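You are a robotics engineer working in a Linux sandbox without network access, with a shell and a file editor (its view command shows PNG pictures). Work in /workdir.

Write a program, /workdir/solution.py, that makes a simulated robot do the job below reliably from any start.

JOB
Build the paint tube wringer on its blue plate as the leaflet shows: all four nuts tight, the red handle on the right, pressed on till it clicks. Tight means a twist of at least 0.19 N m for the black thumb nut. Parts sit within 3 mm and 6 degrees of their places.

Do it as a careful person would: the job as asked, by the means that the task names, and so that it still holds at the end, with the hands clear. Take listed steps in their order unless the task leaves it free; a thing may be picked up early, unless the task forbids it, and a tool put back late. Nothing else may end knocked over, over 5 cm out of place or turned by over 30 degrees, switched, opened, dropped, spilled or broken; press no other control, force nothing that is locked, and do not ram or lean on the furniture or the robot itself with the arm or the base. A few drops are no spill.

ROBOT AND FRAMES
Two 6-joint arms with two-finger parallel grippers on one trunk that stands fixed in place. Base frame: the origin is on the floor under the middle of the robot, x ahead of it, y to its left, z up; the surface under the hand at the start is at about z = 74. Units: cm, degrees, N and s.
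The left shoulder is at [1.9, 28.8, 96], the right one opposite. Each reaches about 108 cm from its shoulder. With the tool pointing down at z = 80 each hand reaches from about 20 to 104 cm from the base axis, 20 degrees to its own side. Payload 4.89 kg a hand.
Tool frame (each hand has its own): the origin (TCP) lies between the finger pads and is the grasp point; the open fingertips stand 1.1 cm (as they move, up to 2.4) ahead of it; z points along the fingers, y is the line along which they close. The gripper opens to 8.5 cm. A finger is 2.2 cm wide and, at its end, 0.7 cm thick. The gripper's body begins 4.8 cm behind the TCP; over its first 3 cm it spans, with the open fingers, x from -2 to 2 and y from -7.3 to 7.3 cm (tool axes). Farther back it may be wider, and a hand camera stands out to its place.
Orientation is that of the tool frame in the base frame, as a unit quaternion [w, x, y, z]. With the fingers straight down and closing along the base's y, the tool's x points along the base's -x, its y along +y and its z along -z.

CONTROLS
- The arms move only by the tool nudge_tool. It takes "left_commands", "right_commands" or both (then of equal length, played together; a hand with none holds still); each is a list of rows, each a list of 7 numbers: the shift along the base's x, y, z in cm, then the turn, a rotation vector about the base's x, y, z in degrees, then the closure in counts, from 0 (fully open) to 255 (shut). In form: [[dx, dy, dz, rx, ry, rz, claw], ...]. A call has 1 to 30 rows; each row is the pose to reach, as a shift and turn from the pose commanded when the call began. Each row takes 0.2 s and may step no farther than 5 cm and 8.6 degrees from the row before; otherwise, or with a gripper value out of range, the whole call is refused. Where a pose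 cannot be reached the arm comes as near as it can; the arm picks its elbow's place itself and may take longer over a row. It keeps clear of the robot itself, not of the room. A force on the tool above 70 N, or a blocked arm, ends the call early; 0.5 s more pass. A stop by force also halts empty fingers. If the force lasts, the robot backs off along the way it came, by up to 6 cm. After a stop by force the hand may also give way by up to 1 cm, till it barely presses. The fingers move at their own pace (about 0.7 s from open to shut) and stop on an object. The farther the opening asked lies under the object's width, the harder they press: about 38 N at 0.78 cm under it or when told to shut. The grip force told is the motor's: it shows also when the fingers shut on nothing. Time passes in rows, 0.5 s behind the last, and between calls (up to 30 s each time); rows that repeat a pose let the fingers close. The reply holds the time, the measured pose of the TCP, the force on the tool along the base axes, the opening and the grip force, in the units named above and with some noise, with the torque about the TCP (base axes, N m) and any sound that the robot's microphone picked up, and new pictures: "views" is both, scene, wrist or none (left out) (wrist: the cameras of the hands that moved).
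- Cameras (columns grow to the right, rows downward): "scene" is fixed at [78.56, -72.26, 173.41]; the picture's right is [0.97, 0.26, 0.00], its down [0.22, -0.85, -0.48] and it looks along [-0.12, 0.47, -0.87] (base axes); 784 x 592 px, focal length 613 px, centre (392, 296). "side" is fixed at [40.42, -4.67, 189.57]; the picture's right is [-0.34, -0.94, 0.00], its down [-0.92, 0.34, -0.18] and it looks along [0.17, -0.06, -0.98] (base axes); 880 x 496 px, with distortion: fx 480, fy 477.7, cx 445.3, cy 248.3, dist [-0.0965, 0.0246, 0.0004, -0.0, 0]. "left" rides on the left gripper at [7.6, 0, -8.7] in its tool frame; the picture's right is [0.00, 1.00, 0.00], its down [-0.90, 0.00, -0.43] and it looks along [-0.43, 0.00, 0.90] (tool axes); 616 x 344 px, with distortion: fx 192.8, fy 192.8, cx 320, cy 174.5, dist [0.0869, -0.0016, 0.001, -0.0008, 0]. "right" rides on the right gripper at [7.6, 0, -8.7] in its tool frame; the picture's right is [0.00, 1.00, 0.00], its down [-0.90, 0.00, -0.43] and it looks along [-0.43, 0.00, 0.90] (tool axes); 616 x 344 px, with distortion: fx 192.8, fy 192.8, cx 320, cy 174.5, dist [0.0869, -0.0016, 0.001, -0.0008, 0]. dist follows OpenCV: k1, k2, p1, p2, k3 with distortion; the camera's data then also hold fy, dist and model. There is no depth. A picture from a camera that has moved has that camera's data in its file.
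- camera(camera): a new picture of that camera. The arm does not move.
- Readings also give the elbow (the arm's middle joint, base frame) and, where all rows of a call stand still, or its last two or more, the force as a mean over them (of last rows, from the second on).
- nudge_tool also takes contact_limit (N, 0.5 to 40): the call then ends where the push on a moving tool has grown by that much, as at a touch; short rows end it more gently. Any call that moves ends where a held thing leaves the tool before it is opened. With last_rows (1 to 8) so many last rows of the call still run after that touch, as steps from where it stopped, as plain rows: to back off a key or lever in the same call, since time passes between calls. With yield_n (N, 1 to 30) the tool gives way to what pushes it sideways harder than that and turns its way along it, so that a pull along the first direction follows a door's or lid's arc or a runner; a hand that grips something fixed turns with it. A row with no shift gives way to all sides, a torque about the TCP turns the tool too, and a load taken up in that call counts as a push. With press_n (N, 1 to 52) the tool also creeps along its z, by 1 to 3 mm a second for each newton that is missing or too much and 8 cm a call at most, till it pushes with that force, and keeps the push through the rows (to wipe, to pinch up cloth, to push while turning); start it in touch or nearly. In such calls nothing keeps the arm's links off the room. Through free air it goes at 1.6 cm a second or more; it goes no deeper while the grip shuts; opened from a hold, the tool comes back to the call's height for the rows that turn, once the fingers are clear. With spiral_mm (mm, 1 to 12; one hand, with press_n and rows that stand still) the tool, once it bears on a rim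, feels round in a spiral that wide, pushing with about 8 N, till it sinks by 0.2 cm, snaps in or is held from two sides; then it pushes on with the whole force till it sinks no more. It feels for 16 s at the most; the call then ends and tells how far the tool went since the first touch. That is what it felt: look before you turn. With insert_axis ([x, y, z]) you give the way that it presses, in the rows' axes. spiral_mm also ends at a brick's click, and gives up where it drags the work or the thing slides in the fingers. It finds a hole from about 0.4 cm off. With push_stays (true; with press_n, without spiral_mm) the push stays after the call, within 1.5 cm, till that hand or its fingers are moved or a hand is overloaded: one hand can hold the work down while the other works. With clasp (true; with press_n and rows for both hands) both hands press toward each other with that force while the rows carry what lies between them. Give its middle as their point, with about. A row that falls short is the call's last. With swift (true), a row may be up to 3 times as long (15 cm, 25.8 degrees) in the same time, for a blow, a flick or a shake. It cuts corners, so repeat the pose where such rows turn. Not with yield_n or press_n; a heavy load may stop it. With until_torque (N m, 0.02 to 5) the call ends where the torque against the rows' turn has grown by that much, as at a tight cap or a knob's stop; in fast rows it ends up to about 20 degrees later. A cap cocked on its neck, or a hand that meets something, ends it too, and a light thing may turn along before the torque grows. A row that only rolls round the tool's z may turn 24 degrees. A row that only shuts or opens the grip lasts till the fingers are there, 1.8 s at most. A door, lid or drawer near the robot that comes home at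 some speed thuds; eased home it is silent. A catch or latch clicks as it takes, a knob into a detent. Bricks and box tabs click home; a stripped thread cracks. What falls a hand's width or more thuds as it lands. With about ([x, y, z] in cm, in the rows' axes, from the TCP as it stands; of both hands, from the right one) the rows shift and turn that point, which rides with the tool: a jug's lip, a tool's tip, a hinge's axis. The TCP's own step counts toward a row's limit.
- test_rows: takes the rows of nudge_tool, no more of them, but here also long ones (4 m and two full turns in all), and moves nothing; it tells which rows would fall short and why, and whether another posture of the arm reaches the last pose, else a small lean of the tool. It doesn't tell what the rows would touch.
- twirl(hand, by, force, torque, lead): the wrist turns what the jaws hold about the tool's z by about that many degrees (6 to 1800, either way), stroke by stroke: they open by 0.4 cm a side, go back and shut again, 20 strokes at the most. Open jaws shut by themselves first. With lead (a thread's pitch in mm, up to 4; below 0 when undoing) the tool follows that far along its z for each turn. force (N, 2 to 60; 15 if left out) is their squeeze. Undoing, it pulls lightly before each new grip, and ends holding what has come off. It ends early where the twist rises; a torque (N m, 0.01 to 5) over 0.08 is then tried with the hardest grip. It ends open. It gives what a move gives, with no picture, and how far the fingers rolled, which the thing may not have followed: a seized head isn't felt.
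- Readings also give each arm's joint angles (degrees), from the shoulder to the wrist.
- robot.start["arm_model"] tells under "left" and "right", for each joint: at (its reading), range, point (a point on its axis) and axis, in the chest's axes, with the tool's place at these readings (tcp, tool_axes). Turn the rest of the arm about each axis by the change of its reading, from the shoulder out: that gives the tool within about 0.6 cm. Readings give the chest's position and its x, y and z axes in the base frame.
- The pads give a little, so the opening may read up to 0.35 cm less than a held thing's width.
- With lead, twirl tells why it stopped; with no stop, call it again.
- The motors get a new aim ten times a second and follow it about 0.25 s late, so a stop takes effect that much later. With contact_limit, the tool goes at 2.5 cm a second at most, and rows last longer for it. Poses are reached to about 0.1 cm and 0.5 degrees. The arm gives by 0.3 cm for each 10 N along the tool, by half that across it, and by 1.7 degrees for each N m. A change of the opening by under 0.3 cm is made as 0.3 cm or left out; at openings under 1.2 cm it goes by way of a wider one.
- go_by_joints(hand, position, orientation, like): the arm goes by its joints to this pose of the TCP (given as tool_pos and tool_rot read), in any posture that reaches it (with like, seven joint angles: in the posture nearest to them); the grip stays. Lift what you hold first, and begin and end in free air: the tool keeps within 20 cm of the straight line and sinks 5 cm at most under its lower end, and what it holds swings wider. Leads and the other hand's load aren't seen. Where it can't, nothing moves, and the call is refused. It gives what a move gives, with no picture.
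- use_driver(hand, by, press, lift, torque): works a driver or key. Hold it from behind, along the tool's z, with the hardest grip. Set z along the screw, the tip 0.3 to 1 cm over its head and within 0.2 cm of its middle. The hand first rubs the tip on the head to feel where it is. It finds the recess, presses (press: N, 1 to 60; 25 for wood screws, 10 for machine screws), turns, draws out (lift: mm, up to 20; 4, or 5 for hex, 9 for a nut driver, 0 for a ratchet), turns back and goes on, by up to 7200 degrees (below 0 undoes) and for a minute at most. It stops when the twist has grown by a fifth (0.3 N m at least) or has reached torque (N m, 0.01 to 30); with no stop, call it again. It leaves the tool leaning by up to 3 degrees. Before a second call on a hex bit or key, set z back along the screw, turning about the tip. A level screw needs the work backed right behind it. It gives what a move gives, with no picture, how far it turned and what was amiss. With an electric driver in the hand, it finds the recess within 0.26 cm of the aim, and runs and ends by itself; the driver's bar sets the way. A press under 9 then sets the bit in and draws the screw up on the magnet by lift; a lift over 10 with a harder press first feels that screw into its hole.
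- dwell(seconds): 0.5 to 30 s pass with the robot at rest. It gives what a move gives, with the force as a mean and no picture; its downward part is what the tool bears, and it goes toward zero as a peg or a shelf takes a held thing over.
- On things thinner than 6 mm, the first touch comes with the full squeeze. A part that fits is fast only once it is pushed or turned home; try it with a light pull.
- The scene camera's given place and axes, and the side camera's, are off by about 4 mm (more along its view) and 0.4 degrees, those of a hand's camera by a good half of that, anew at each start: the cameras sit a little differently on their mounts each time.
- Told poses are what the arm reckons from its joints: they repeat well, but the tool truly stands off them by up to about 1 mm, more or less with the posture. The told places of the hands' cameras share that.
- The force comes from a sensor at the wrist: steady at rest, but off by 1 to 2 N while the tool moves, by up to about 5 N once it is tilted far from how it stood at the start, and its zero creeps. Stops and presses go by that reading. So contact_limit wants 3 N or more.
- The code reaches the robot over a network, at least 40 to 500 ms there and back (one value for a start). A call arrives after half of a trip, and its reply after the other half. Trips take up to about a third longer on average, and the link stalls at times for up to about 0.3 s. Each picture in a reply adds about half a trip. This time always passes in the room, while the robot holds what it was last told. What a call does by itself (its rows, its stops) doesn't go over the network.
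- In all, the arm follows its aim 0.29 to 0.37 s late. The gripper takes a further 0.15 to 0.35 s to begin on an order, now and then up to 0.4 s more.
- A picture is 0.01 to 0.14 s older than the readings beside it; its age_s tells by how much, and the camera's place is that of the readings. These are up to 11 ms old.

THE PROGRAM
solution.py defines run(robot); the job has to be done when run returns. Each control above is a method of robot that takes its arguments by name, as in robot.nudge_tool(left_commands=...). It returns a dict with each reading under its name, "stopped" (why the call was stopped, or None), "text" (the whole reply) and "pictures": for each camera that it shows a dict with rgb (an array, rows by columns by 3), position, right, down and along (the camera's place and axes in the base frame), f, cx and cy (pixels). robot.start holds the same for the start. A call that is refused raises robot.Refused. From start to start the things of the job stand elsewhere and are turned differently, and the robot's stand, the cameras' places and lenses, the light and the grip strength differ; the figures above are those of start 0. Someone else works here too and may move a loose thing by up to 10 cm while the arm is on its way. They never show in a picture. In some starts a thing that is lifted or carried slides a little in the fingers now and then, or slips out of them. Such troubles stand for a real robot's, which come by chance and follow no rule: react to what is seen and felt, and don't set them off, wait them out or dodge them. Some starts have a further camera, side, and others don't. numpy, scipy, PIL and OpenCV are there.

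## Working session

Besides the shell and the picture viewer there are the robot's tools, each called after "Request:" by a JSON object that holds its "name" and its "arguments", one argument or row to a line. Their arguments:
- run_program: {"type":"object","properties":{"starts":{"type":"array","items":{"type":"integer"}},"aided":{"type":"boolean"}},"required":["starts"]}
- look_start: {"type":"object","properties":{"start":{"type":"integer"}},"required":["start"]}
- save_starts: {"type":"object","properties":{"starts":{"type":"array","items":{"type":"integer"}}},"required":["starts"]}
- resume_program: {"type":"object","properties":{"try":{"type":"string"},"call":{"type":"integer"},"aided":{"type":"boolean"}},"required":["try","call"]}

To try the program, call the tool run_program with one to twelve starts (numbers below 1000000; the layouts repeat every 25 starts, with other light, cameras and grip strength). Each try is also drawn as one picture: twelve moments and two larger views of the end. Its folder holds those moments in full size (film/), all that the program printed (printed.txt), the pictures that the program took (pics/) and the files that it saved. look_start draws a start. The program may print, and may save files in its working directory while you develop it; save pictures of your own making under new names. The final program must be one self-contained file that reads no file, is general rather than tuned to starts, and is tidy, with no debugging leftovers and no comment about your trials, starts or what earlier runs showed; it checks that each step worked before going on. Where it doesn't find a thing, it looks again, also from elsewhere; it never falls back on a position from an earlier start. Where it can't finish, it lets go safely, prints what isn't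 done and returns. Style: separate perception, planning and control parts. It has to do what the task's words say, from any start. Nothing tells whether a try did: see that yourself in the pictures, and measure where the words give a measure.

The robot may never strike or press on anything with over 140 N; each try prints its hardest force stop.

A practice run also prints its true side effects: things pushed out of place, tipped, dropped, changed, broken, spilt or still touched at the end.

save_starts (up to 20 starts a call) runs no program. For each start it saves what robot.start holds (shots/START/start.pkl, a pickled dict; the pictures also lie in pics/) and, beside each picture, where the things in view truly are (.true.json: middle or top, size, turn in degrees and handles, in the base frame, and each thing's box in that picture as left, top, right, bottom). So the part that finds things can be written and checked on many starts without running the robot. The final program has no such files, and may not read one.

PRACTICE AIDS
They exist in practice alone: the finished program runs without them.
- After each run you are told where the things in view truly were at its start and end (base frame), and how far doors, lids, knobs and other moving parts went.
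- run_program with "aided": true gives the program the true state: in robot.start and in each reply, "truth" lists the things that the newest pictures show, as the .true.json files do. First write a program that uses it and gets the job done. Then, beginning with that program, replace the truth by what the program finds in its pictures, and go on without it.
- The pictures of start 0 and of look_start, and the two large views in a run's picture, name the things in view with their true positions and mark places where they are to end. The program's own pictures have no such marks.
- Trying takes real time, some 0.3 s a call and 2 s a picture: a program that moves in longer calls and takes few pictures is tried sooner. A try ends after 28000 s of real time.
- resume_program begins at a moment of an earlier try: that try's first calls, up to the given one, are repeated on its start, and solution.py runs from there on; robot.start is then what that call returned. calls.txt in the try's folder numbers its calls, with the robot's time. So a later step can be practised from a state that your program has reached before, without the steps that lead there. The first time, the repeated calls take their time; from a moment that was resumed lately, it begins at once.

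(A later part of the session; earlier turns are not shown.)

Request:
{"name": "run_program", "arguments": {
  "starts": [149,150,151,152,153,154,155,156,157,158],
  "aided": false
}}

```text
start 149: the program ran to its end; ended at 1956 s after 544 calls; force stops 0; side effects: none; picture: runs/032_start149/film.png
truly, at the start (base frame, cm): wringer cheek middle [75.0, -2.3, 77.1], turned -95.0 degrees; bronze bearing block middle [68.4, -24.4, 74.7], turned 133.0 degrees; black spacer block middle [80.7, 3.7, 75.2], turned -130.0 degrees; white bearing block middle [91.0, -10.2, 74.7], turned -154.0 degrees; red bridge bar middle [73.5, -39.7, 76.1], turned -90.0 degrees; wringer cheek middle [92.2, -22.0, 77.1], turned 143.0 degrees; bronze bearing block middle [63.1, -10.9, 74.7], turned -110.0 degrees; black spacer block middle [53.8, 7.5, 75.2], turned -105.0 degrees; white bearing block middle [79.2, 15.5, 74.7], turned 24.0 degrees; red bridge bar middle [73.5, -44.5, 76.1], turned -90.0 degrees; silver roller middle [84.6, -41.4, 76.7], turned 174.0 degrees; gold roller middle [90.2, -40.3, 76.7], turned 154.0 degrees; black thumb nut middle [56.5, -42.2, 74.6], turned 132.0 degrees; black thumb nut middle [69.7, -49.0, 75.4], turned 100.0 degrees; black thumb nut middle [65.9, -48.8, 74.6], turned 70.0 degrees; black thumb nut middle [76.3, -55.7, 75.4], turned -90.0 degrees
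truly, at the end (base frame, cm): wringer cheek middle [78.5, -24.3, 77.9], turned -90.0 degrees; bronze bearing block middle [78.5, -13.7, 76.3], turned 90.0 degrees; black spacer block middle [78.5, -13.7, 78.3], turned -90.0 degrees; white bearing block middle [78.5, -13.7, 80.3], turned -90.0 degrees; red bridge bar middle [78.5, -13.7, 81.6], turned -90.0 degrees; wringer cheek middle [78.5, -13.7, 77.9], turned -90.0 degrees; bronze bearing block middle [78.5, -24.3, 76.3], turned -90.0 degrees; black spacer block middle [78.5, -24.3, 78.3], turned -90.0 degrees; white bearing block middle [78.5, -24.3, 80.3], turned 90.0 degrees; red bridge bar middle [78.6, -24.3, 81.6], turned -90.0 degrees; silver roller middle [78.5, -18.9, 77.1], turned -59.0 degrees; gold roller middle [78.6, -19.8, 79.6], turned 73.0 degrees; black thumb nut middle [81.1, -24.3, 82.7], turned 131.0 degrees; black thumb nut middle [81.1, -13.7, 82.7], turned 102.0 degrees; black thumb nut middle [75.9, -13.7, 82.7], turned 52.0 degrees; black thumb nut middle [75.9, -24.3, 82.7], turned -91.0 degrees
The wringer is built.

start 150: the program ran to its end; ended at 1966 s after 595 calls; force stops 0; side effects: none; picture: runs/032_start150/film.png
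truly, at the start (base frame, cm): wringer cheek middle [85.0, -13.3, 77.1], turned 10.0 degrees; bronze bearing block middle [56.1, -9.0, 74.7], turned 48.0 degrees; black spacer block middle [76.6, 9.9, 75.2], turned 41.0 degrees; white bearing block middle [50.9, 4.7, 74.7], turned -43.0 degrees; red bridge bar middle [67.7, -32.0, 76.1], turned -88.0 degrees; wringer cheek middle [85.2, -1.2, 77.1], turned 85.0 degrees; bronze bearing block middle [72.5, 2.8, 74.7], turned 8.0 degrees; black spacer block middle [87.6, 16.2, 75.2], turned -144.0 degrees; white bearing block middle [76.4, 18.2, 74.7], turned -25.0 degrees; red bridge bar middle [67.9, -36.8, 76.1], turned -88.0 degrees; silver roller middle [80.1, -31.8, 76.7], turned 136.0 degrees; gold roller middle [85.1, -34.5, 76.7], turned 116.0 degrees; black thumb nut middle [53.8, -23.7, 74.6], turned 23.0 degrees; black thumb nut middle [56.1, -37.7, 74.6], turned -56.0 degrees; black thumb nut middle [57.2, -52.9, 74.6], turned -55.0 degrees; black thumb nut middle [73.9, -46.4, 75.1], turned -178.0 degrees
truly, at the end (base frame, cm): wringer cheek middle [73.5, -8.7, 77.9], turned 90.0 degrees; bronze bearing block middle [73.5, -19.3, 76.3], turned 90.0 degrees; black spacer block middle [73.5, -8.7, 78.3], turned 90.0 degrees; white bearing block middle [73.5, -8.7, 80.3], turned -90.0 degrees; red bridge bar middle [73.5, -8.7, 81.6], turned -90.0 degrees; wringer cheek middle [73.5, -19.3, 77.9], turned 90.0 degrees; bronze bearing block middle [73.5, -8.7, 76.3], turned -90.0 degrees; black spacer block middle [73.5, -19.3, 78.3], turned -90.0 degrees; white bearing block middle [73.5, -19.3, 80.3], turned -90.0 degrees; red bridge bar middle [73.5, -19.3, 81.6], turned -90.0 degrees; silver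 roller middle [73.5, -13.9, 77.1], turned 22.0 degrees; gold roller middle [73.5, -14.7, 79.6], turned 84.0 degrees; black thumb nut middle [76.1, -8.7, 82.7], turned 2.0 degrees; black thumb nut middle [76.1, -19.3, 82.7], turned -61.0 degrees; black thumb nut middle [70.9, -19.3, 82.7], turned -48.0 degrees; black thumb nut middle [70.9, -8.7, 82.7], turned 140.0 degrees
The wringer is built.

start 151: the program ran to its end; ended at 1922 s after 607 calls; force stops 0; side effects: none; picture: runs/032_start151/film.png
truly, at the start (base frame, cm): wringer cheek middle [75.9, 12.2, 77.1], turned 137.0 degrees; bronze bearing block middle [60.6, -11.7, 74.7], turned 170.0 degrees; black spacer block middle [52.5, -9.6, 75.2], turned -93.0 degrees; white bearing block middle [67.8, 25.1, 74.7], turned -152.0 degrees; red bridge bar middle [67.2, -30.8, 76.1], turned -99.0 degrees; wringer cheek middle [89.4, 30.2, 77.1], turned -159.0 degrees; bronze bearing block middle [75.6, 21.4, 74.7], turned 81.0 degrees; black spacer block middle [83.2, -1.5, 75.2], turned -33.0 degrees; white bearing block middle [70.6, 5.5, 74.7], turned 51.0 degrees; red bridge bar middle [66.4, -35.6, 76.1], turned -99.0 degrees; silver roller middle [79.4, -31.1, 76.7], turned 130.0 degrees; gold roller middle [84.1, -34.2, 76.7], turned 110.0 degrees; black thumb nut middle [47.3, -25.1, 74.6], turned 72.0 degrees; black thumb nut middle [68.2, -41.6, 75.4], turned -99.0 degrees; black thumb nut middle [54.7, -37.9, 74.6], turned 105.0 degrees; black thumb nut middle [61.7, -45.6, 75.4], turned -65.0 degrees
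truly, at the end (base frame, cm): wringer cheek middle [73.5, -3.7, 77.9], turned -90.0 degrees; bronze bearing block middle [73.5, -3.7, 76.3], turned 90.0 degrees; black spacer block middle [73.5, -14.3, 78.3], turned -90.0 degrees; white bearing block middle [73.5, -14.3, 80.3], turned -90.0 degrees; red bridge bar middle [73.5, -3.7, 81.6], turned -90.0 degrees; wringer cheek middle [73.5, -14.3, 77.9], turned -90.0 degrees; bronze bearing block middle [73.5, -14.2, 76.3], turned 90.0 degrees; black spacer block middle [73.5, -3.6, 78.3], turned -90.0 degrees; white bearing block middle [73.5, -3.6, 80.3], turned 90.0 degrees; red bridge bar middle [73.5, -14.2, 81.6], turned -90.0 degrees; silver roller middle [73.5, -9.0, 77.1], turned 108.0 degrees; gold roller middle [73.5, -9.6, 79.6], turned 99.0 degrees; black thumb nut middle [76.1, -3.7, 82.7], turned 49.0 degrees; black thumb nut middle [76.1, -14.3, 82.7], turned -102.0 degrees; black thumb nut middle [70.9, -3.7, 82.7], turned 98.0 degrees; black thumb nut middle [70.9, -14.3, 82.7], turned -82.0 degrees
The wringer is built.

start 152: the program ran to its end; ended at 1740 s after 539 calls; force stops 0; side effects: none; picture: runs/032_start152/film.png
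truly, at the start (base frame, cm): wringer cheek middle [56.1, -21.7, 77.1], turned 40.0 degrees; bronze bearing block middle [58.7, -34.0, 74.7], turned 52.0 degrees; black spacer block middle [62.6, -11.5, 75.2], turned -59.0 degrees; white bearing block middle [64.9, 1.3, 74.7], turned -4.0 degrees; red bridge bar middle [67.8, -45.2, 76.1], turned -91.0 degrees; wringer cheek middle [85.3, -29.5, 77.1], turned 86.0 degrees; bronze bearing block middle [78.8, 2.0, 74.7], turned 113.0 degrees; black spacer block middle [81.2, -8.4, 75.2], turned 60.0 degrees; white bearing block middle [75.7, -9.2, 74.7], turned -11.0 degrees; red bridge bar middle [67.6, -50.0, 76.1], turned -91.0 degrees; silver roller middle [80.8, -45.6, 76.7], turned 173.0 degrees; gold roller middle [86.4, -44.6, 76.7], turned 153.0 degrees; black thumb nut middle [55.7, -46.1, 74.6], turned 15.0 degrees; black thumb nut middle [69.5, -54.9, 75.4], turned -96.0 degrees; black thumb nut middle [53.9, -53.8, 74.6], turned -162.0 degrees; black thumb nut middle [70.1, -61.2, 75.4], turned -91.0 degrees
truly, at the end (base frame, cm): wringer cheek middle [73.5, -29.2, 77.9], turned 90.0 degrees; bronze bearing block middle [73.5, -18.6, 76.3], turned 90.0 degrees; black spacer block middle [73.5, -18.6, 78.3], turned -90.0 degrees; white bearing block middle [73.5, -29.3, 80.3], turned -90.0 degrees; red bridge bar middle [73.5, -18.6, 81.6], turned -90.0 degrees; wringer cheek middle [73.5, -18.6, 77.9], turned 90.0 degrees; bronze bearing block middle [73.5, -29.2, 76.3], turned 91.0 degrees; black spacer block middle [73.5, -29.2, 78.3], turned 90.0 degrees; white bearing block middle [73.5, -18.6, 80.3], turned -90.0 degrees; red bridge bar middle [73.5, -29.3, 81.6], turned -90.0 degrees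; silver roller middle [73.5, -23.9, 77.1], turned 40.0 degrees; gold roller middle [73.4, -24.8, 79.6], turned 77.0 degrees; black thumb nut middle [76.1, -18.7, 82.7], turned 8.0 degrees; black thumb nut middle [76.1, -29.3, 82.7], turned -70.0 degrees; black thumb nut middle [70.9, -18.7, 82.7], turned -153.0 degrees; black thumb nut middle [70.9, -29.3, 82.7], turned -92.0 degrees
The wringer is built.

start 153: the program ran to its end; ended at 1955 s after 623 calls; force stops 0; side effects: none; picture: runs/032_start153/film.png
truly, at the start (base frame, cm): wringer cheek middle [95.2, -22.9, 77.1], turned -120.0 degrees; bronze bearing block middle [94.8, -12.2, 74.7], turned -81.0 degrees; black spacer block middle [67.4, -6.2, 75.2], turned -126.0 degrees; white bearing block middle [89.1, 14.8, 74.7], turned -69.0 degrees; red bridge bar middle [77.6, -36.6, 76.1], turned -91.0 degrees; wringer cheek middle [79.8, 4.5, 77.1], turned -28.0 degrees; bronze bearing block middle [87.0, -4.5, 74.7], turned -28.0 degrees; black spacer block middle [67.9, -14.9, 75.2], turned 122.0 degrees; white bearing block middle [99.3, 11.6, 74.7], turned 69.0 degrees; red bridge bar middle [77.5, -41.4, 76.1], turned -91.0 degrees; silver roller middle [88.4, -43.4, 76.7], turned 163.0 degrees; gold roller middle [94.1, -43.4, 76.7], turned 143.0 degrees; black thumb nut middle [68.9, -40.0, 74.6], turned 42.0 degrees; black thumb nut middle [81.8, -47.7, 75.4], turned -37.0 degrees; black thumb nut middle [76.7, -55.8, 75.1], turned 48.0 degrees; black thumb nut middle [81.6, -53.8, 75.4], turned -110.0 degrees
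truly, at the end (base frame, cm): wringer cheek middle [83.5, -13.7, 77.9], turned -90.0 degrees; bronze bearing block middle [83.5, -24.3, 76.3], turned -90.0 degrees; black spacer block middle [83.5, -24.3, 78.3], turned -90.0 degrees; white bearing block middle [83.5, -13.7, 80.3], turned -90.0 degrees; red bridge bar middle [83.5, -13.7, 81.6], turned -90.0 degrees; wringer cheek middle [83.5, -24.3, 77.9], turned -90.0 degrees; bronze bearing block middle [83.5, -13.7, 76.3], turned -90.0 degrees; black spacer block middle [83.5, -13.7, 78.3], turned 90.0 degrees; white bearing block middle [83.5, -24.3, 80.3], turned 90.0 degrees; red bridge bar middle [83.5, -24.3, 81.6], turned -90.0 degrees; silver roller middle [83.5, -19.0, 77.1], turned 7.0 degrees; gold roller middle [83.5, -19.8, 79.6], turned 56.0 degrees; black thumb nut middle [86.1, -13.7, 82.7], turned 37.0 degrees; black thumb nut middle [86.1, -24.3, 82.7], turned -43.0 degrees; black thumb nut middle [80.9, -24.3, 82.7], turned 132.0 degrees; black thumb nut middle [80.9, -13.7, 82.7], turned -123.0 degrees
The wringer is built.

start 154: the program ran to its end; ended at 2202 s after 688 calls; force stops 0; side effects: none; picture: runs/032_start154/film.png
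truly, at the start (base frame, cm): wringer cheek middle [94.8, -7.1, 77.1], turned -173.0 degrees; bronze bearing block middle [74.0, 9.8, 74.7], turned 76.0 degrees; black spacer block middle [69.5, -19.6, 75.2], turned 169.0 degrees; white bearing block middle [95.9, 7.2, 74.7], turned -39.0 degrees; red bridge bar middle [64.5, -28.9, 76.1], turned -82.0 degrees; wringer cheek middle [85.6, 2.1, 77.1], turned 122.0 degrees; bronze bearing block middle [75.8, 2.5, 74.7], turned -13.0 degrees; black spacer block middle [82.7, 18.2, 75.2], turned -6.0 degrees; white bearing block middle [68.7, -6.1, 74.7], turned 118.0 degrees; red bridge bar middle [65.1, -33.7, 76.1], turned -82.0 degrees; silver roller middle [89.8, -38.3, 76.7], turned -176.0 degrees; gold roller middle [95.1, -36.3, 76.7], turned 164.0 degrees; black thumb nut middle [63.1, -47.5, 75.4], turned -96.0 degrees; black thumb nut middle [68.9, -36.8, 75.4], turned 27.0 degrees; black thumb nut middle [62.7, -52.3, 74.6], turned -108.0 degrees; black thumb nut middle [77.2, -43.0, 74.6], turned -173.0 degrees
truly, at the end (base frame, cm): wringer cheek middle [83.5, -13.7, 77.9], turned -90.0 degrees; bronze bearing block middle [83.5, -24.4, 76.3], turned 90.0 degrees; black spacer block middle [83.5, -13.6, 78.3], turned 90.0 degrees; white bearing block middle [83.5, -24.3, 80.3], turned -90.0 degrees; red bridge bar middle [83.5, -13.7, 81.6], turned -90.0 degrees; wringer cheek middle [83.5, -24.3, 77.9], turned 90.0 degrees; bronze bearing block middle [83.5, -13.7, 76.3], turned -90.0 degrees; black spacer block middle [83.5, -24.3, 78.3], turned 90.0 degrees; white bearing block middle [83.5, -13.7, 80.3], turned 90.0 degrees; red bridge bar middle [83.5, -24.3, 81.6], turned -90.0 degrees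; silver roller middle [83.5, -19.0, 77.1], turned 166.0 degrees; gold roller middle [83.5, -19.9, 79.6], turned 103.0 degrees; black thumb nut middle [80.9, -13.7, 82.7], turned -107.0 degrees; black thumb nut middle [86.1, -13.7, 82.7], turned 13.0 degrees; black thumb nut middle [80.9, -24.3, 82.7], turned -101.0 degrees; black thumb nut middle [86.1, -24.3, 82.7], turned 178.0 degrees
cheek: it has slipped out of the fingers
white block: it is no longer where it was
The wringer is built.

start 155: the program ran to its end; ended at 2053 s after 674 calls; force stops 0; side effects: none; picture: runs/032_start155/film.png
truly, at the start (base frame, cm): wringer cheek middle [58.5, -20.6, 77.1], turned 107.0 degrees; bronze bearing block middle [80.7, 0.6, 74.7], turned 140.0 degrees; black spacer block middle [64.2, -13.3, 75.2], turned 136.0 degrees; white bearing block middle [57.2, -3.0, 74.7], turned 115.0 degrees; red bridge bar middle [68.9, -35.0, 76.1], turned -120.0 degrees; wringer cheek middle [92.3, 18.2, 77.1], turned 65.0 degrees; bronze bearing block middle [88.0, -10.4, 74.7], turned -62.0 degrees; black spacer block middle [66.6, -8.2, 75.2], turned 180.0 degrees; white bearing block middle [73.3, 16.1, 74.7], turned -74.0 degrees; red bridge bar middle [66.5, -39.1, 76.1], turned -120.0 degrees; silver roller middle [82.9, -35.0, 76.7], turned 143.0 degrees; gold roller middle [88.2, -37.0, 76.7], turned 123.0 degrees; black thumb nut middle [61.2, -42.7, 75.4], turned -120.0 degrees; black thumb nut middle [66.0, -45.5, 75.4], turned -120.0 degrees; black thumb nut middle [56.3, -44.9, 74.8], turned -88.0 degrees; black thumb nut middle [63.7, -54.0, 75.0], turned 117.0 degrees
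truly, at the end (base frame, cm): wringer cheek middle [78.5, -8.6, 77.9], turned -90.0 degrees; bronze bearing block middle [78.5, -19.3, 76.3], turned 90.0 degrees; black spacer block middle [78.5, -19.3, 78.3], turned 90.0 degrees; white bearing block middle [78.5, -8.6, 80.3], turned 90.0 degrees; red bridge bar middle [78.5, -8.7, 81.6], turned -90.0 degrees; wringer cheek middle [78.5, -19.3, 77.9], turned 90.0 degrees; bronze bearing block middle [78.5, -8.7, 76.3], turned -90.0 degrees; black spacer block middle [78.5, -8.6, 78.3], turned 90.0 degrees; white bearing block middle [78.5, -19.3, 80.3], turned -90.0 degrees; red bridge bar middle [78.5, -19.3, 81.6], turned -90.0 degrees; silver roller middle [78.5, -14.0, 77.1], turned 17.0 degrees; gold roller middle [78.5, -14.8, 79.6], turned 65.0 degrees; black thumb nut middle [81.1, -8.7, 82.7], turned -134.0 degrees; black thumb nut middle [81.1, -19.3, 82.7], turned -136.0 degrees; black thumb nut middle [75.9, -8.7, 82.7], turned 29.0 degrees; black thumb nut middle [75.9, -19.3, 82.7], turned 176.0 degrees
thumb nut: it has slipped out of the fingers
red handle: it has slipped out of the fingers
The wringer is built.

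start 156: the program ran to its end; ended at 1862 s after 561 calls; force stops 0; side effects: none; picture: runs/032_start156/film.png
truly, at the start (base frame, cm): wringer cheek middle [60.4, -17.7, 77.1], turned -177.0 degrees; bronze bearing block middle [78.9, -19.8, 74.7], turned -34.0 degrees; black spacer block middle [65.9, 9.4, 75.2], turned 93.0 degrees; white bearing block middle [73.1, 27.1, 74.7], turned -74.0 degrees; red bridge bar middle [65.3, -30.7, 76.1], turned -94.0 degrees; wringer cheek middle [51.0, 20.2, 77.1], turned 59.0 degrees; bronze bearing block middle [81.6, 6.8, 74.7], turned -97.0 degrees; black spacer block middle [62.7, -0.2, 75.2], turned 90.0 degrees; white bearing block middle [54.8, -17.5, 74.7], turned 158.0 degrees; red bridge bar middle [64.9, -35.5, 76.1], turned -94.0 degrees; silver roller middle [76.7, -34.5, 76.7], turned 151.0 degrees; gold roller middle [82.2, -35.6, 76.7], turned 131.0 degrees; black thumb nut middle [52.8, -35.0, 74.6], turned -104.0 degrees; black thumb nut middle [62.4, -41.3, 75.4], turned -161.0 degrees; black thumb nut middle [50.9, -41.7, 74.6], turned 139.0 degrees; black thumb nut middle [68.6, -48.4, 75.4], turned 176.0 degrees
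truly, at the end (base frame, cm): wringer cheek middle [68.5, -8.7, 77.9], turned -90.0 degrees; bronze bearing block middle [68.5, -8.7, 76.3], turned -90.0 degrees; black spacer block middle [68.5, -19.3, 78.3], turned 90.0 degrees; white bearing block middle [68.5, -19.3, 80.3], turned -90.0 degrees; red bridge bar middle [68.5, -8.7, 81.6], turned -90.0 degrees; wringer cheek middle [68.4, -19.3, 77.9], turned 90.0 degrees; bronze bearing block middle [68.4, -19.3, 76.3], turned -90.0 degrees; black spacer block middle [68.5, -8.7, 78.3], turned 90.0 degrees; white bearing block middle [68.5, -8.7, 80.3], turned 90.0 degrees; red bridge bar middle [68.5, -19.3, 81.6], turned -90.0 degrees; silver roller middle [68.5, -14.0, 77.1], turned 160.0 degrees; gold roller middle [68.5, -14.7, 79.6], turned 112.0 degrees; black thumb nut middle [71.1, -8.7, 82.7], turned -113.0 degrees; black thumb nut middle [71.1, -19.3, 82.7], turned -169.0 degrees; black thumb nut middle [65.9, -8.7, 82.7], turned 132.0 degrees; black thumb nut middle [65.9, -19.3, 82.7], turned 168.0 degrees
white block: it is no longer where it was
The wringer is built.

start 157: the program ran to its end; ended at 1795 s after 553 calls; force stops 0; side effects: none; picture: runs/032_start157/film.png
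truly, at the start (base frame, cm): wringer cheek middle [61.8, -19.6, 77.1], turned 73.0 degrees; bronze bearing block middle [61.3, -7.6, 74.7], turned 13.0 degrees; black spacer block middle [88.3, -18.5, 75.2], turned 136.0 degrees; white bearing block middle [62.5, 12.9, 74.7], turned -92.0 degrees; red bridge bar middle [65.4, -38.4, 76.1], turned -87.0 degrees; wringer cheek middle [59.8, 4.9, 77.1], turned -118.0 degrees; bronze bearing block middle [80.0, -10.1, 74.7], turned 19.0 degrees; black spacer block middle [70.1, -7.8, 75.2], turned 162.0 degrees; white bearing block middle [70.0, 5.5, 74.7], turned -45.0 degrees; red bridge bar middle [65.6, -43.2, 76.1], turned -87.0 degrees; silver roller middle [80.9, -45.9, 76.7], turned 157.0 degrees; gold roller middle [86.5, -46.5, 76.7], turned 137.0 degrees; black thumb nut middle [59.4, -52.0, 74.6], turned -122.0 degrees; black thumb nut middle [65.1, -47.4, 75.4], turned -164.0 degrees; black thumb nut middle [54.3, -55.4, 74.6], turned 23.0 degrees; black thumb nut middle [72.2, -55.7, 74.8], turned 117.0 degrees
truly, at the end (base frame, cm): wringer cheek middle [78.5, -18.7, 77.9], turned 90.0 degrees; bronze bearing block middle [78.5, -29.3, 76.3], turned -90.0 degrees; black spacer block middle [78.5, -18.7, 78.3], turned 90.0 degrees; white bearing block middle [78.5, -29.3, 80.3], turned -90.0 degrees; red bridge bar middle [78.4, -18.7, 81.6], turned -90.0 degrees; wringer cheek middle [78.5, -29.3, 77.9], turned -90.0 degrees; bronze bearing block middle [78.5, -18.7, 76.3], turned 90.0 degrees; black spacer block middle [78.5, -29.3, 78.3], turned 90.0 degrees; white bearing block middle [78.5, -18.7, 80.3], turned -90.0 degrees; red bridge bar middle [78.5, -29.3, 81.6], turned -90.0 degrees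; silver roller middle [78.5, -23.9, 77.1], turned 52.0 degrees; gold roller middle [78.5, -24.8, 79.6], turned 91.0 degrees; black thumb nut middle [75.9, -18.7, 82.7], turned -147.0 degrees; black thumb nut middle [81.1, -18.7, 82.7], turned -134.0 degrees; black thumb nut middle [75.9, -29.3, 82.7], turned 29.0 degrees; black thumb nut middle [81.1, -29.3, 82.7], turned 106.0 degrees
black spacer: it is no longer where it was
The wringer is built.

start 158: the program ran to its end; ended at 2117 s after 683 calls; force stops 0; side effects: none; picture: runs/032_start158/film.png
truly, at the start (base frame, cm): wringer cheek middle [79.8, -25.1, 77.1], turned -58.0 degrees; bronze bearing block middle [58.6, 0.2, 74.7], turned -12.0 degrees; black spacer block middle [55.6, -7.5, 75.2], turned 70.0 degrees; white bearing block middle [74.0, -1.6, 74.7], turned 66.0 degrees; red bridge bar middle [62.0, -36.5, 76.1], turned -90.0 degrees; wringer cheek middle [79.2, 7.3, 77.1], turned 172.0 degrees; bronze bearing block middle [50.5, -6.6, 74.7], turned 67.0 degrees; black spacer block middle [56.3, -15.4, 75.2], turned -39.0 degrees; white bearing block middle [50.0, 9.0, 74.7], turned 112.0 degrees; red bridge bar middle [62.0, -41.3, 76.1], turned -90.0 degrees; silver roller middle [73.5, -39.1, 76.7], turned 172.0 degrees; gold roller middle [79.1, -38.2, 76.7], turned 152.0 degrees; black thumb nut middle [52.9, -29.9, 74.6], turned -154.0 degrees; black thumb nut middle [64.8, -47.0, 75.4], turned -90.0 degrees; black thumb nut middle [42.9, -48.6, 74.6], turned 128.0 degrees; black thumb nut middle [60.2, -54.6, 75.4], turned 70.0 degrees
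truly, at the end (base frame, cm): wringer cheek middle [68.5, -13.7, 77.9], turned 90.0 degrees; bronze bearing block middle [68.5, -24.3, 76.3], turned -90.0 degrees; black spacer block middle [68.5, -24.3, 78.3], turned 90.0 degrees; white bearing block middle [68.5, -13.7, 80.3], turned 90.0 degrees; red bridge bar middle [68.4, -13.7, 81.6], turned -90.0 degrees; wringer cheek middle [68.5, -24.3, 77.9], turned -90.0 degrees; bronze bearing block middle [68.5, -13.7, 76.3], turned 90.0 degrees; black spacer block middle [68.5, -13.7, 78.3], turned -90.0 degrees; white bearing block middle [68.5, -24.3, 80.3], turned 90.0 degrees; red bridge bar middle [68.5, -24.2, 81.6], turned -90.0 degrees; silver roller middle [68.5, -19.0, 77.1], turned 13.0 degrees; gold roller middle [68.5, -19.8, 79.6], turned 78.0 degrees; black thumb nut middle [71.1, -13.7, 82.7], turned -177.0 degrees; black thumb nut middle [71.1, -24.3, 82.7], turned -93.0 degrees; black thumb nut middle [65.9, -24.3, 82.7], turned 134.0 degrees; black thumb nut middle [65.9, -13.7, 82.7], turned 77.0 degrees
cheek: it has slipped out of the fingers
cheek: it has slipped out of the fingers
white block: it has slipped out of the fingers
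The wringer is built.
```

```bash
cd /workdir && md5sum solution.py runs/032_start149/solution.py && ls runs/032_start149 runs/032_start149/film && python -c "
from PIL import Image; import glob
for f in sorted(glob.glob('runs/032_start149/film/*'))[-4:]+['runs/032_start149/film.png']:
    try: print(f, Image.open(f).size)
    except Exception as e: print(f,'-')
"; ls runs/032_start149/pics | tail -4; tail -5 runs/032_start149/calls.txt
```

```text
f55a45822bd0015c24e8ecccd6629b21  solution.py
f55a45822bd0015c24e8ecccd6629b21  runs/032_start149/solution.py
runs/032_start149:
calls.txt
film
film.png
pics
printed.txt
solution.py

runs/032_start149/film:
00_0s.png
01_40s.png
02_118s.png
03_190s.png
04_269s.png
05_375s.png
06_577s.png
07_800s.png
08_1005s.png
09_1206s.png
10_1627s.png
11_1956s.png
runs/032_start149/film/08_1005s.png (640, 400)
runs/032_start149/film/09_1206s.png (640, 400)
runs/032_start149/film/10_1627s.png (640, 400)
runs/032_start149/film/11_1956s.png (640, 400)
runs/032_start149/film.png (1280, 1000)
584_right.json
584_right.png
588_right.json
588_right.png
540 1946.3 s nudge_tool
541 1947.6 s nudge_tool
542 1949.2 s nudge_tool
543 1951.1 s nudge_tool
544 1956.2 s nudge_tool
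```

View /workdir/runs/032_start155/film.png

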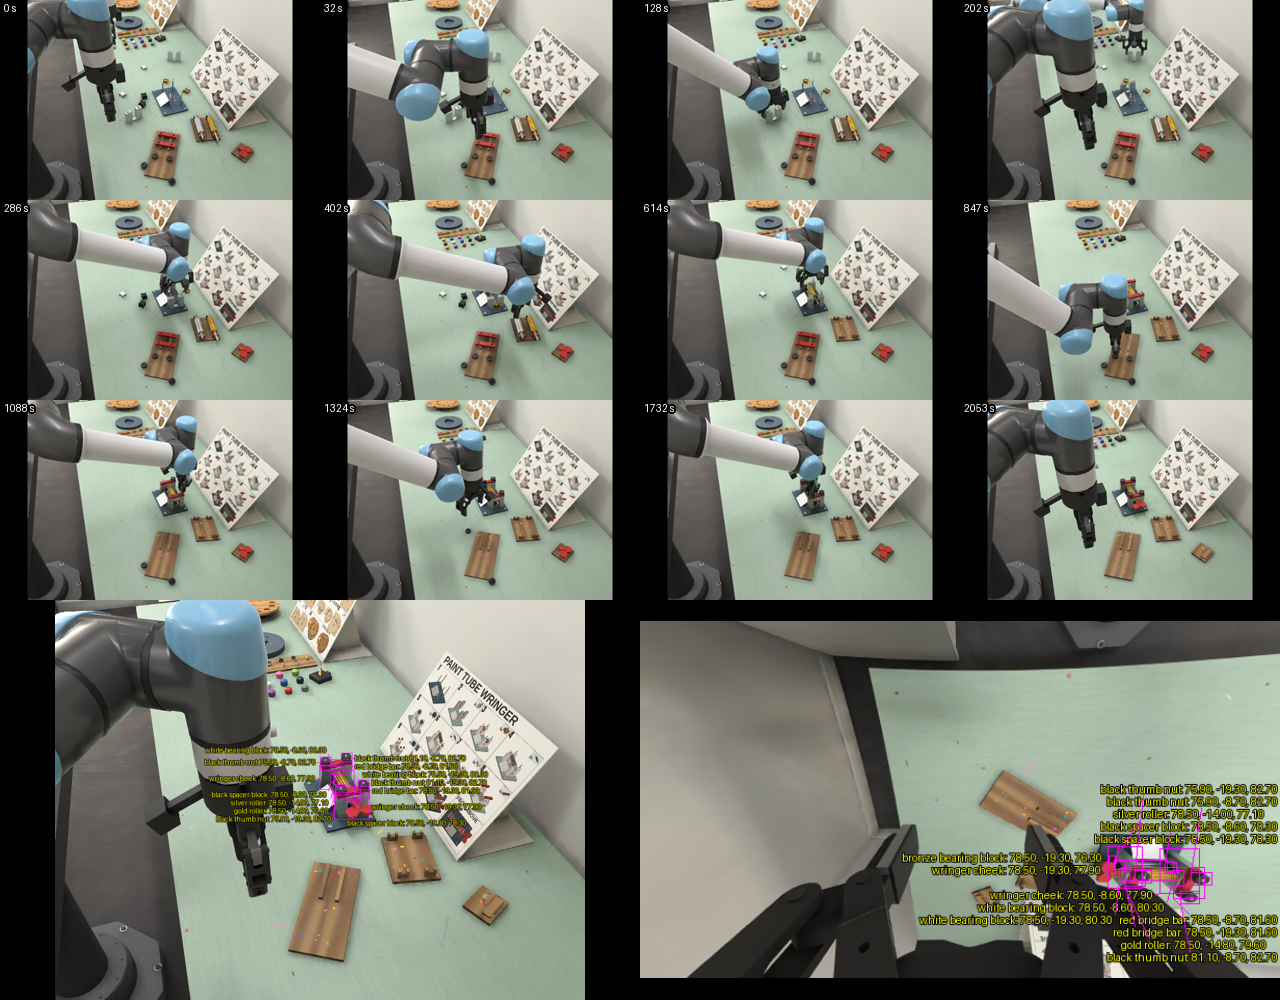

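```bash
cd /workdir && cat > /tmp/m.py <<'E'
import glob,cv2,numpy as np
ims=[]
for s in range(149,159):
    f=sorted(glob.glob(f'runs/032_start{s}/film/11_*'))[0]
    im=cv2.imread(f); b,g,r=[im[...,i].astype(int) for i in range(3)]
    red=((r>110)&(r>2.0*g)&(r>2.0*b)&(abs(g-b)<25)).astype(np.float32)
    red[:60]=0
    d=cv2.blur(red,(45,61)); y,x=np.unravel_index(d.argmax(),d.shape)
    c=cv2.resize(im[max(y-55,0):max(y-55,0)+110,x-55:x+55],(385,385),interpolation=cv2.INTER_CUBIC)
    cv2.putText(c,str(s),(5,25),0,0.9,(0,0,0),2); ims.append(c)
cv2.imwrite('/tmp/ends.png',np.vstack([np.hstack(ims[:5]),np.hstack(ims[5:])]))
E
python /tmp/m.py; cat runs/032_start1*/printed.txt | sort | uniq -c
```

```text
     10 The wringer is built.
      1 black spacer: it is no longer where it was
      3 cheek: it has slipped out of the fingers
      1 red handle: it has slipped out of the fingers
      1 thumb nut: it has slipped out of the fingers
      1 white block: it has slipped out of the fingers
      2 white block: it is no longer where it was
```

View /tmp/ends.png

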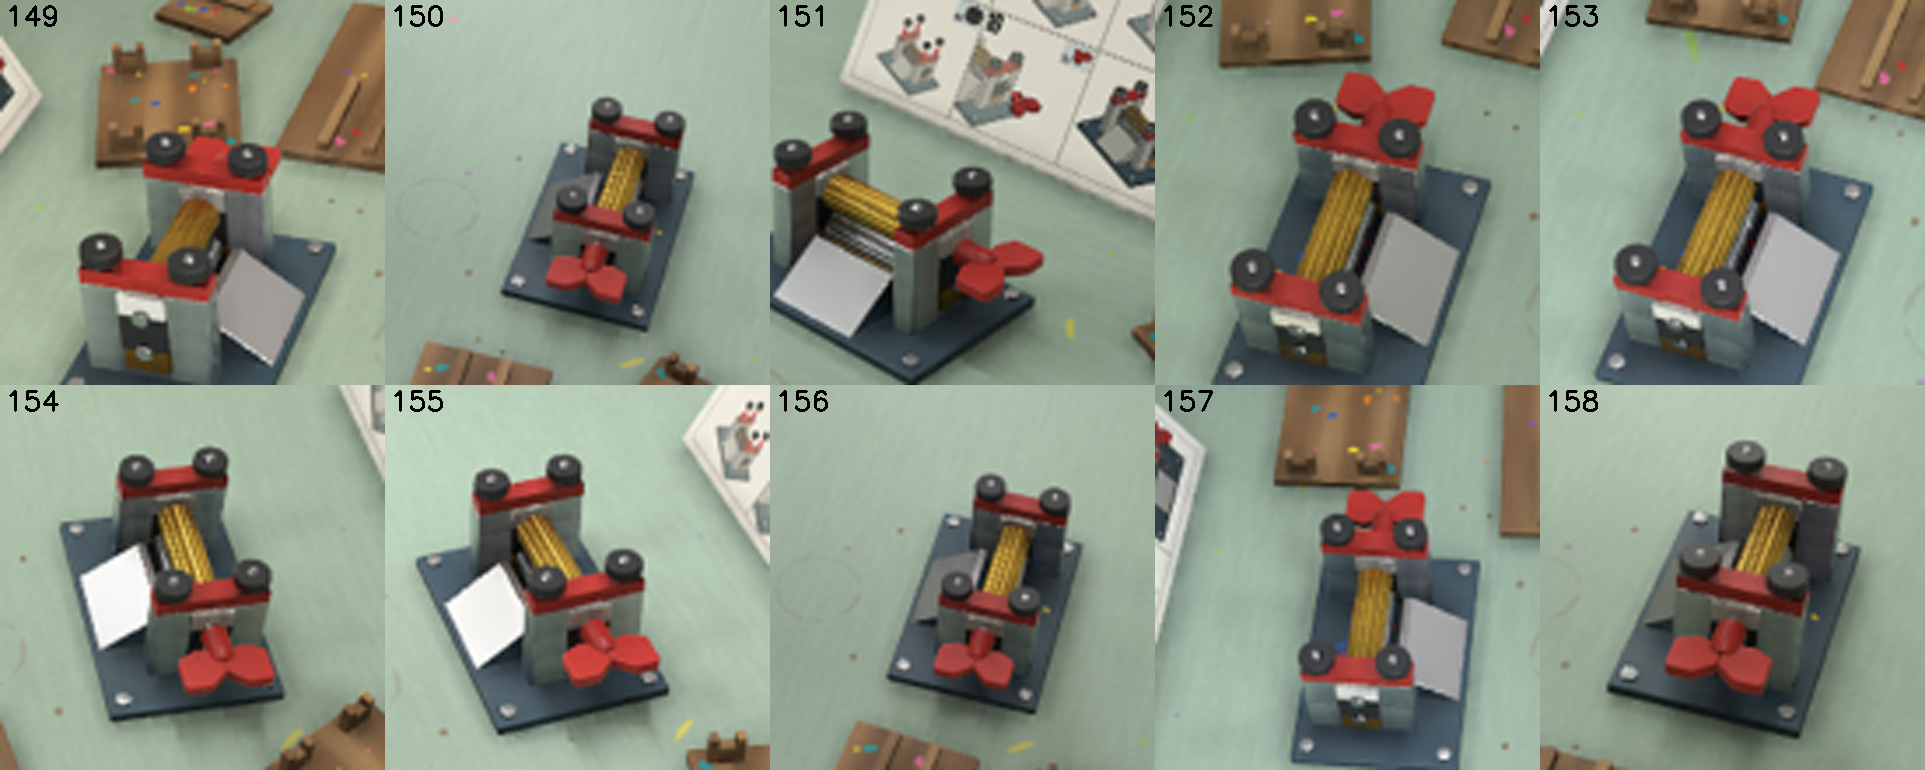

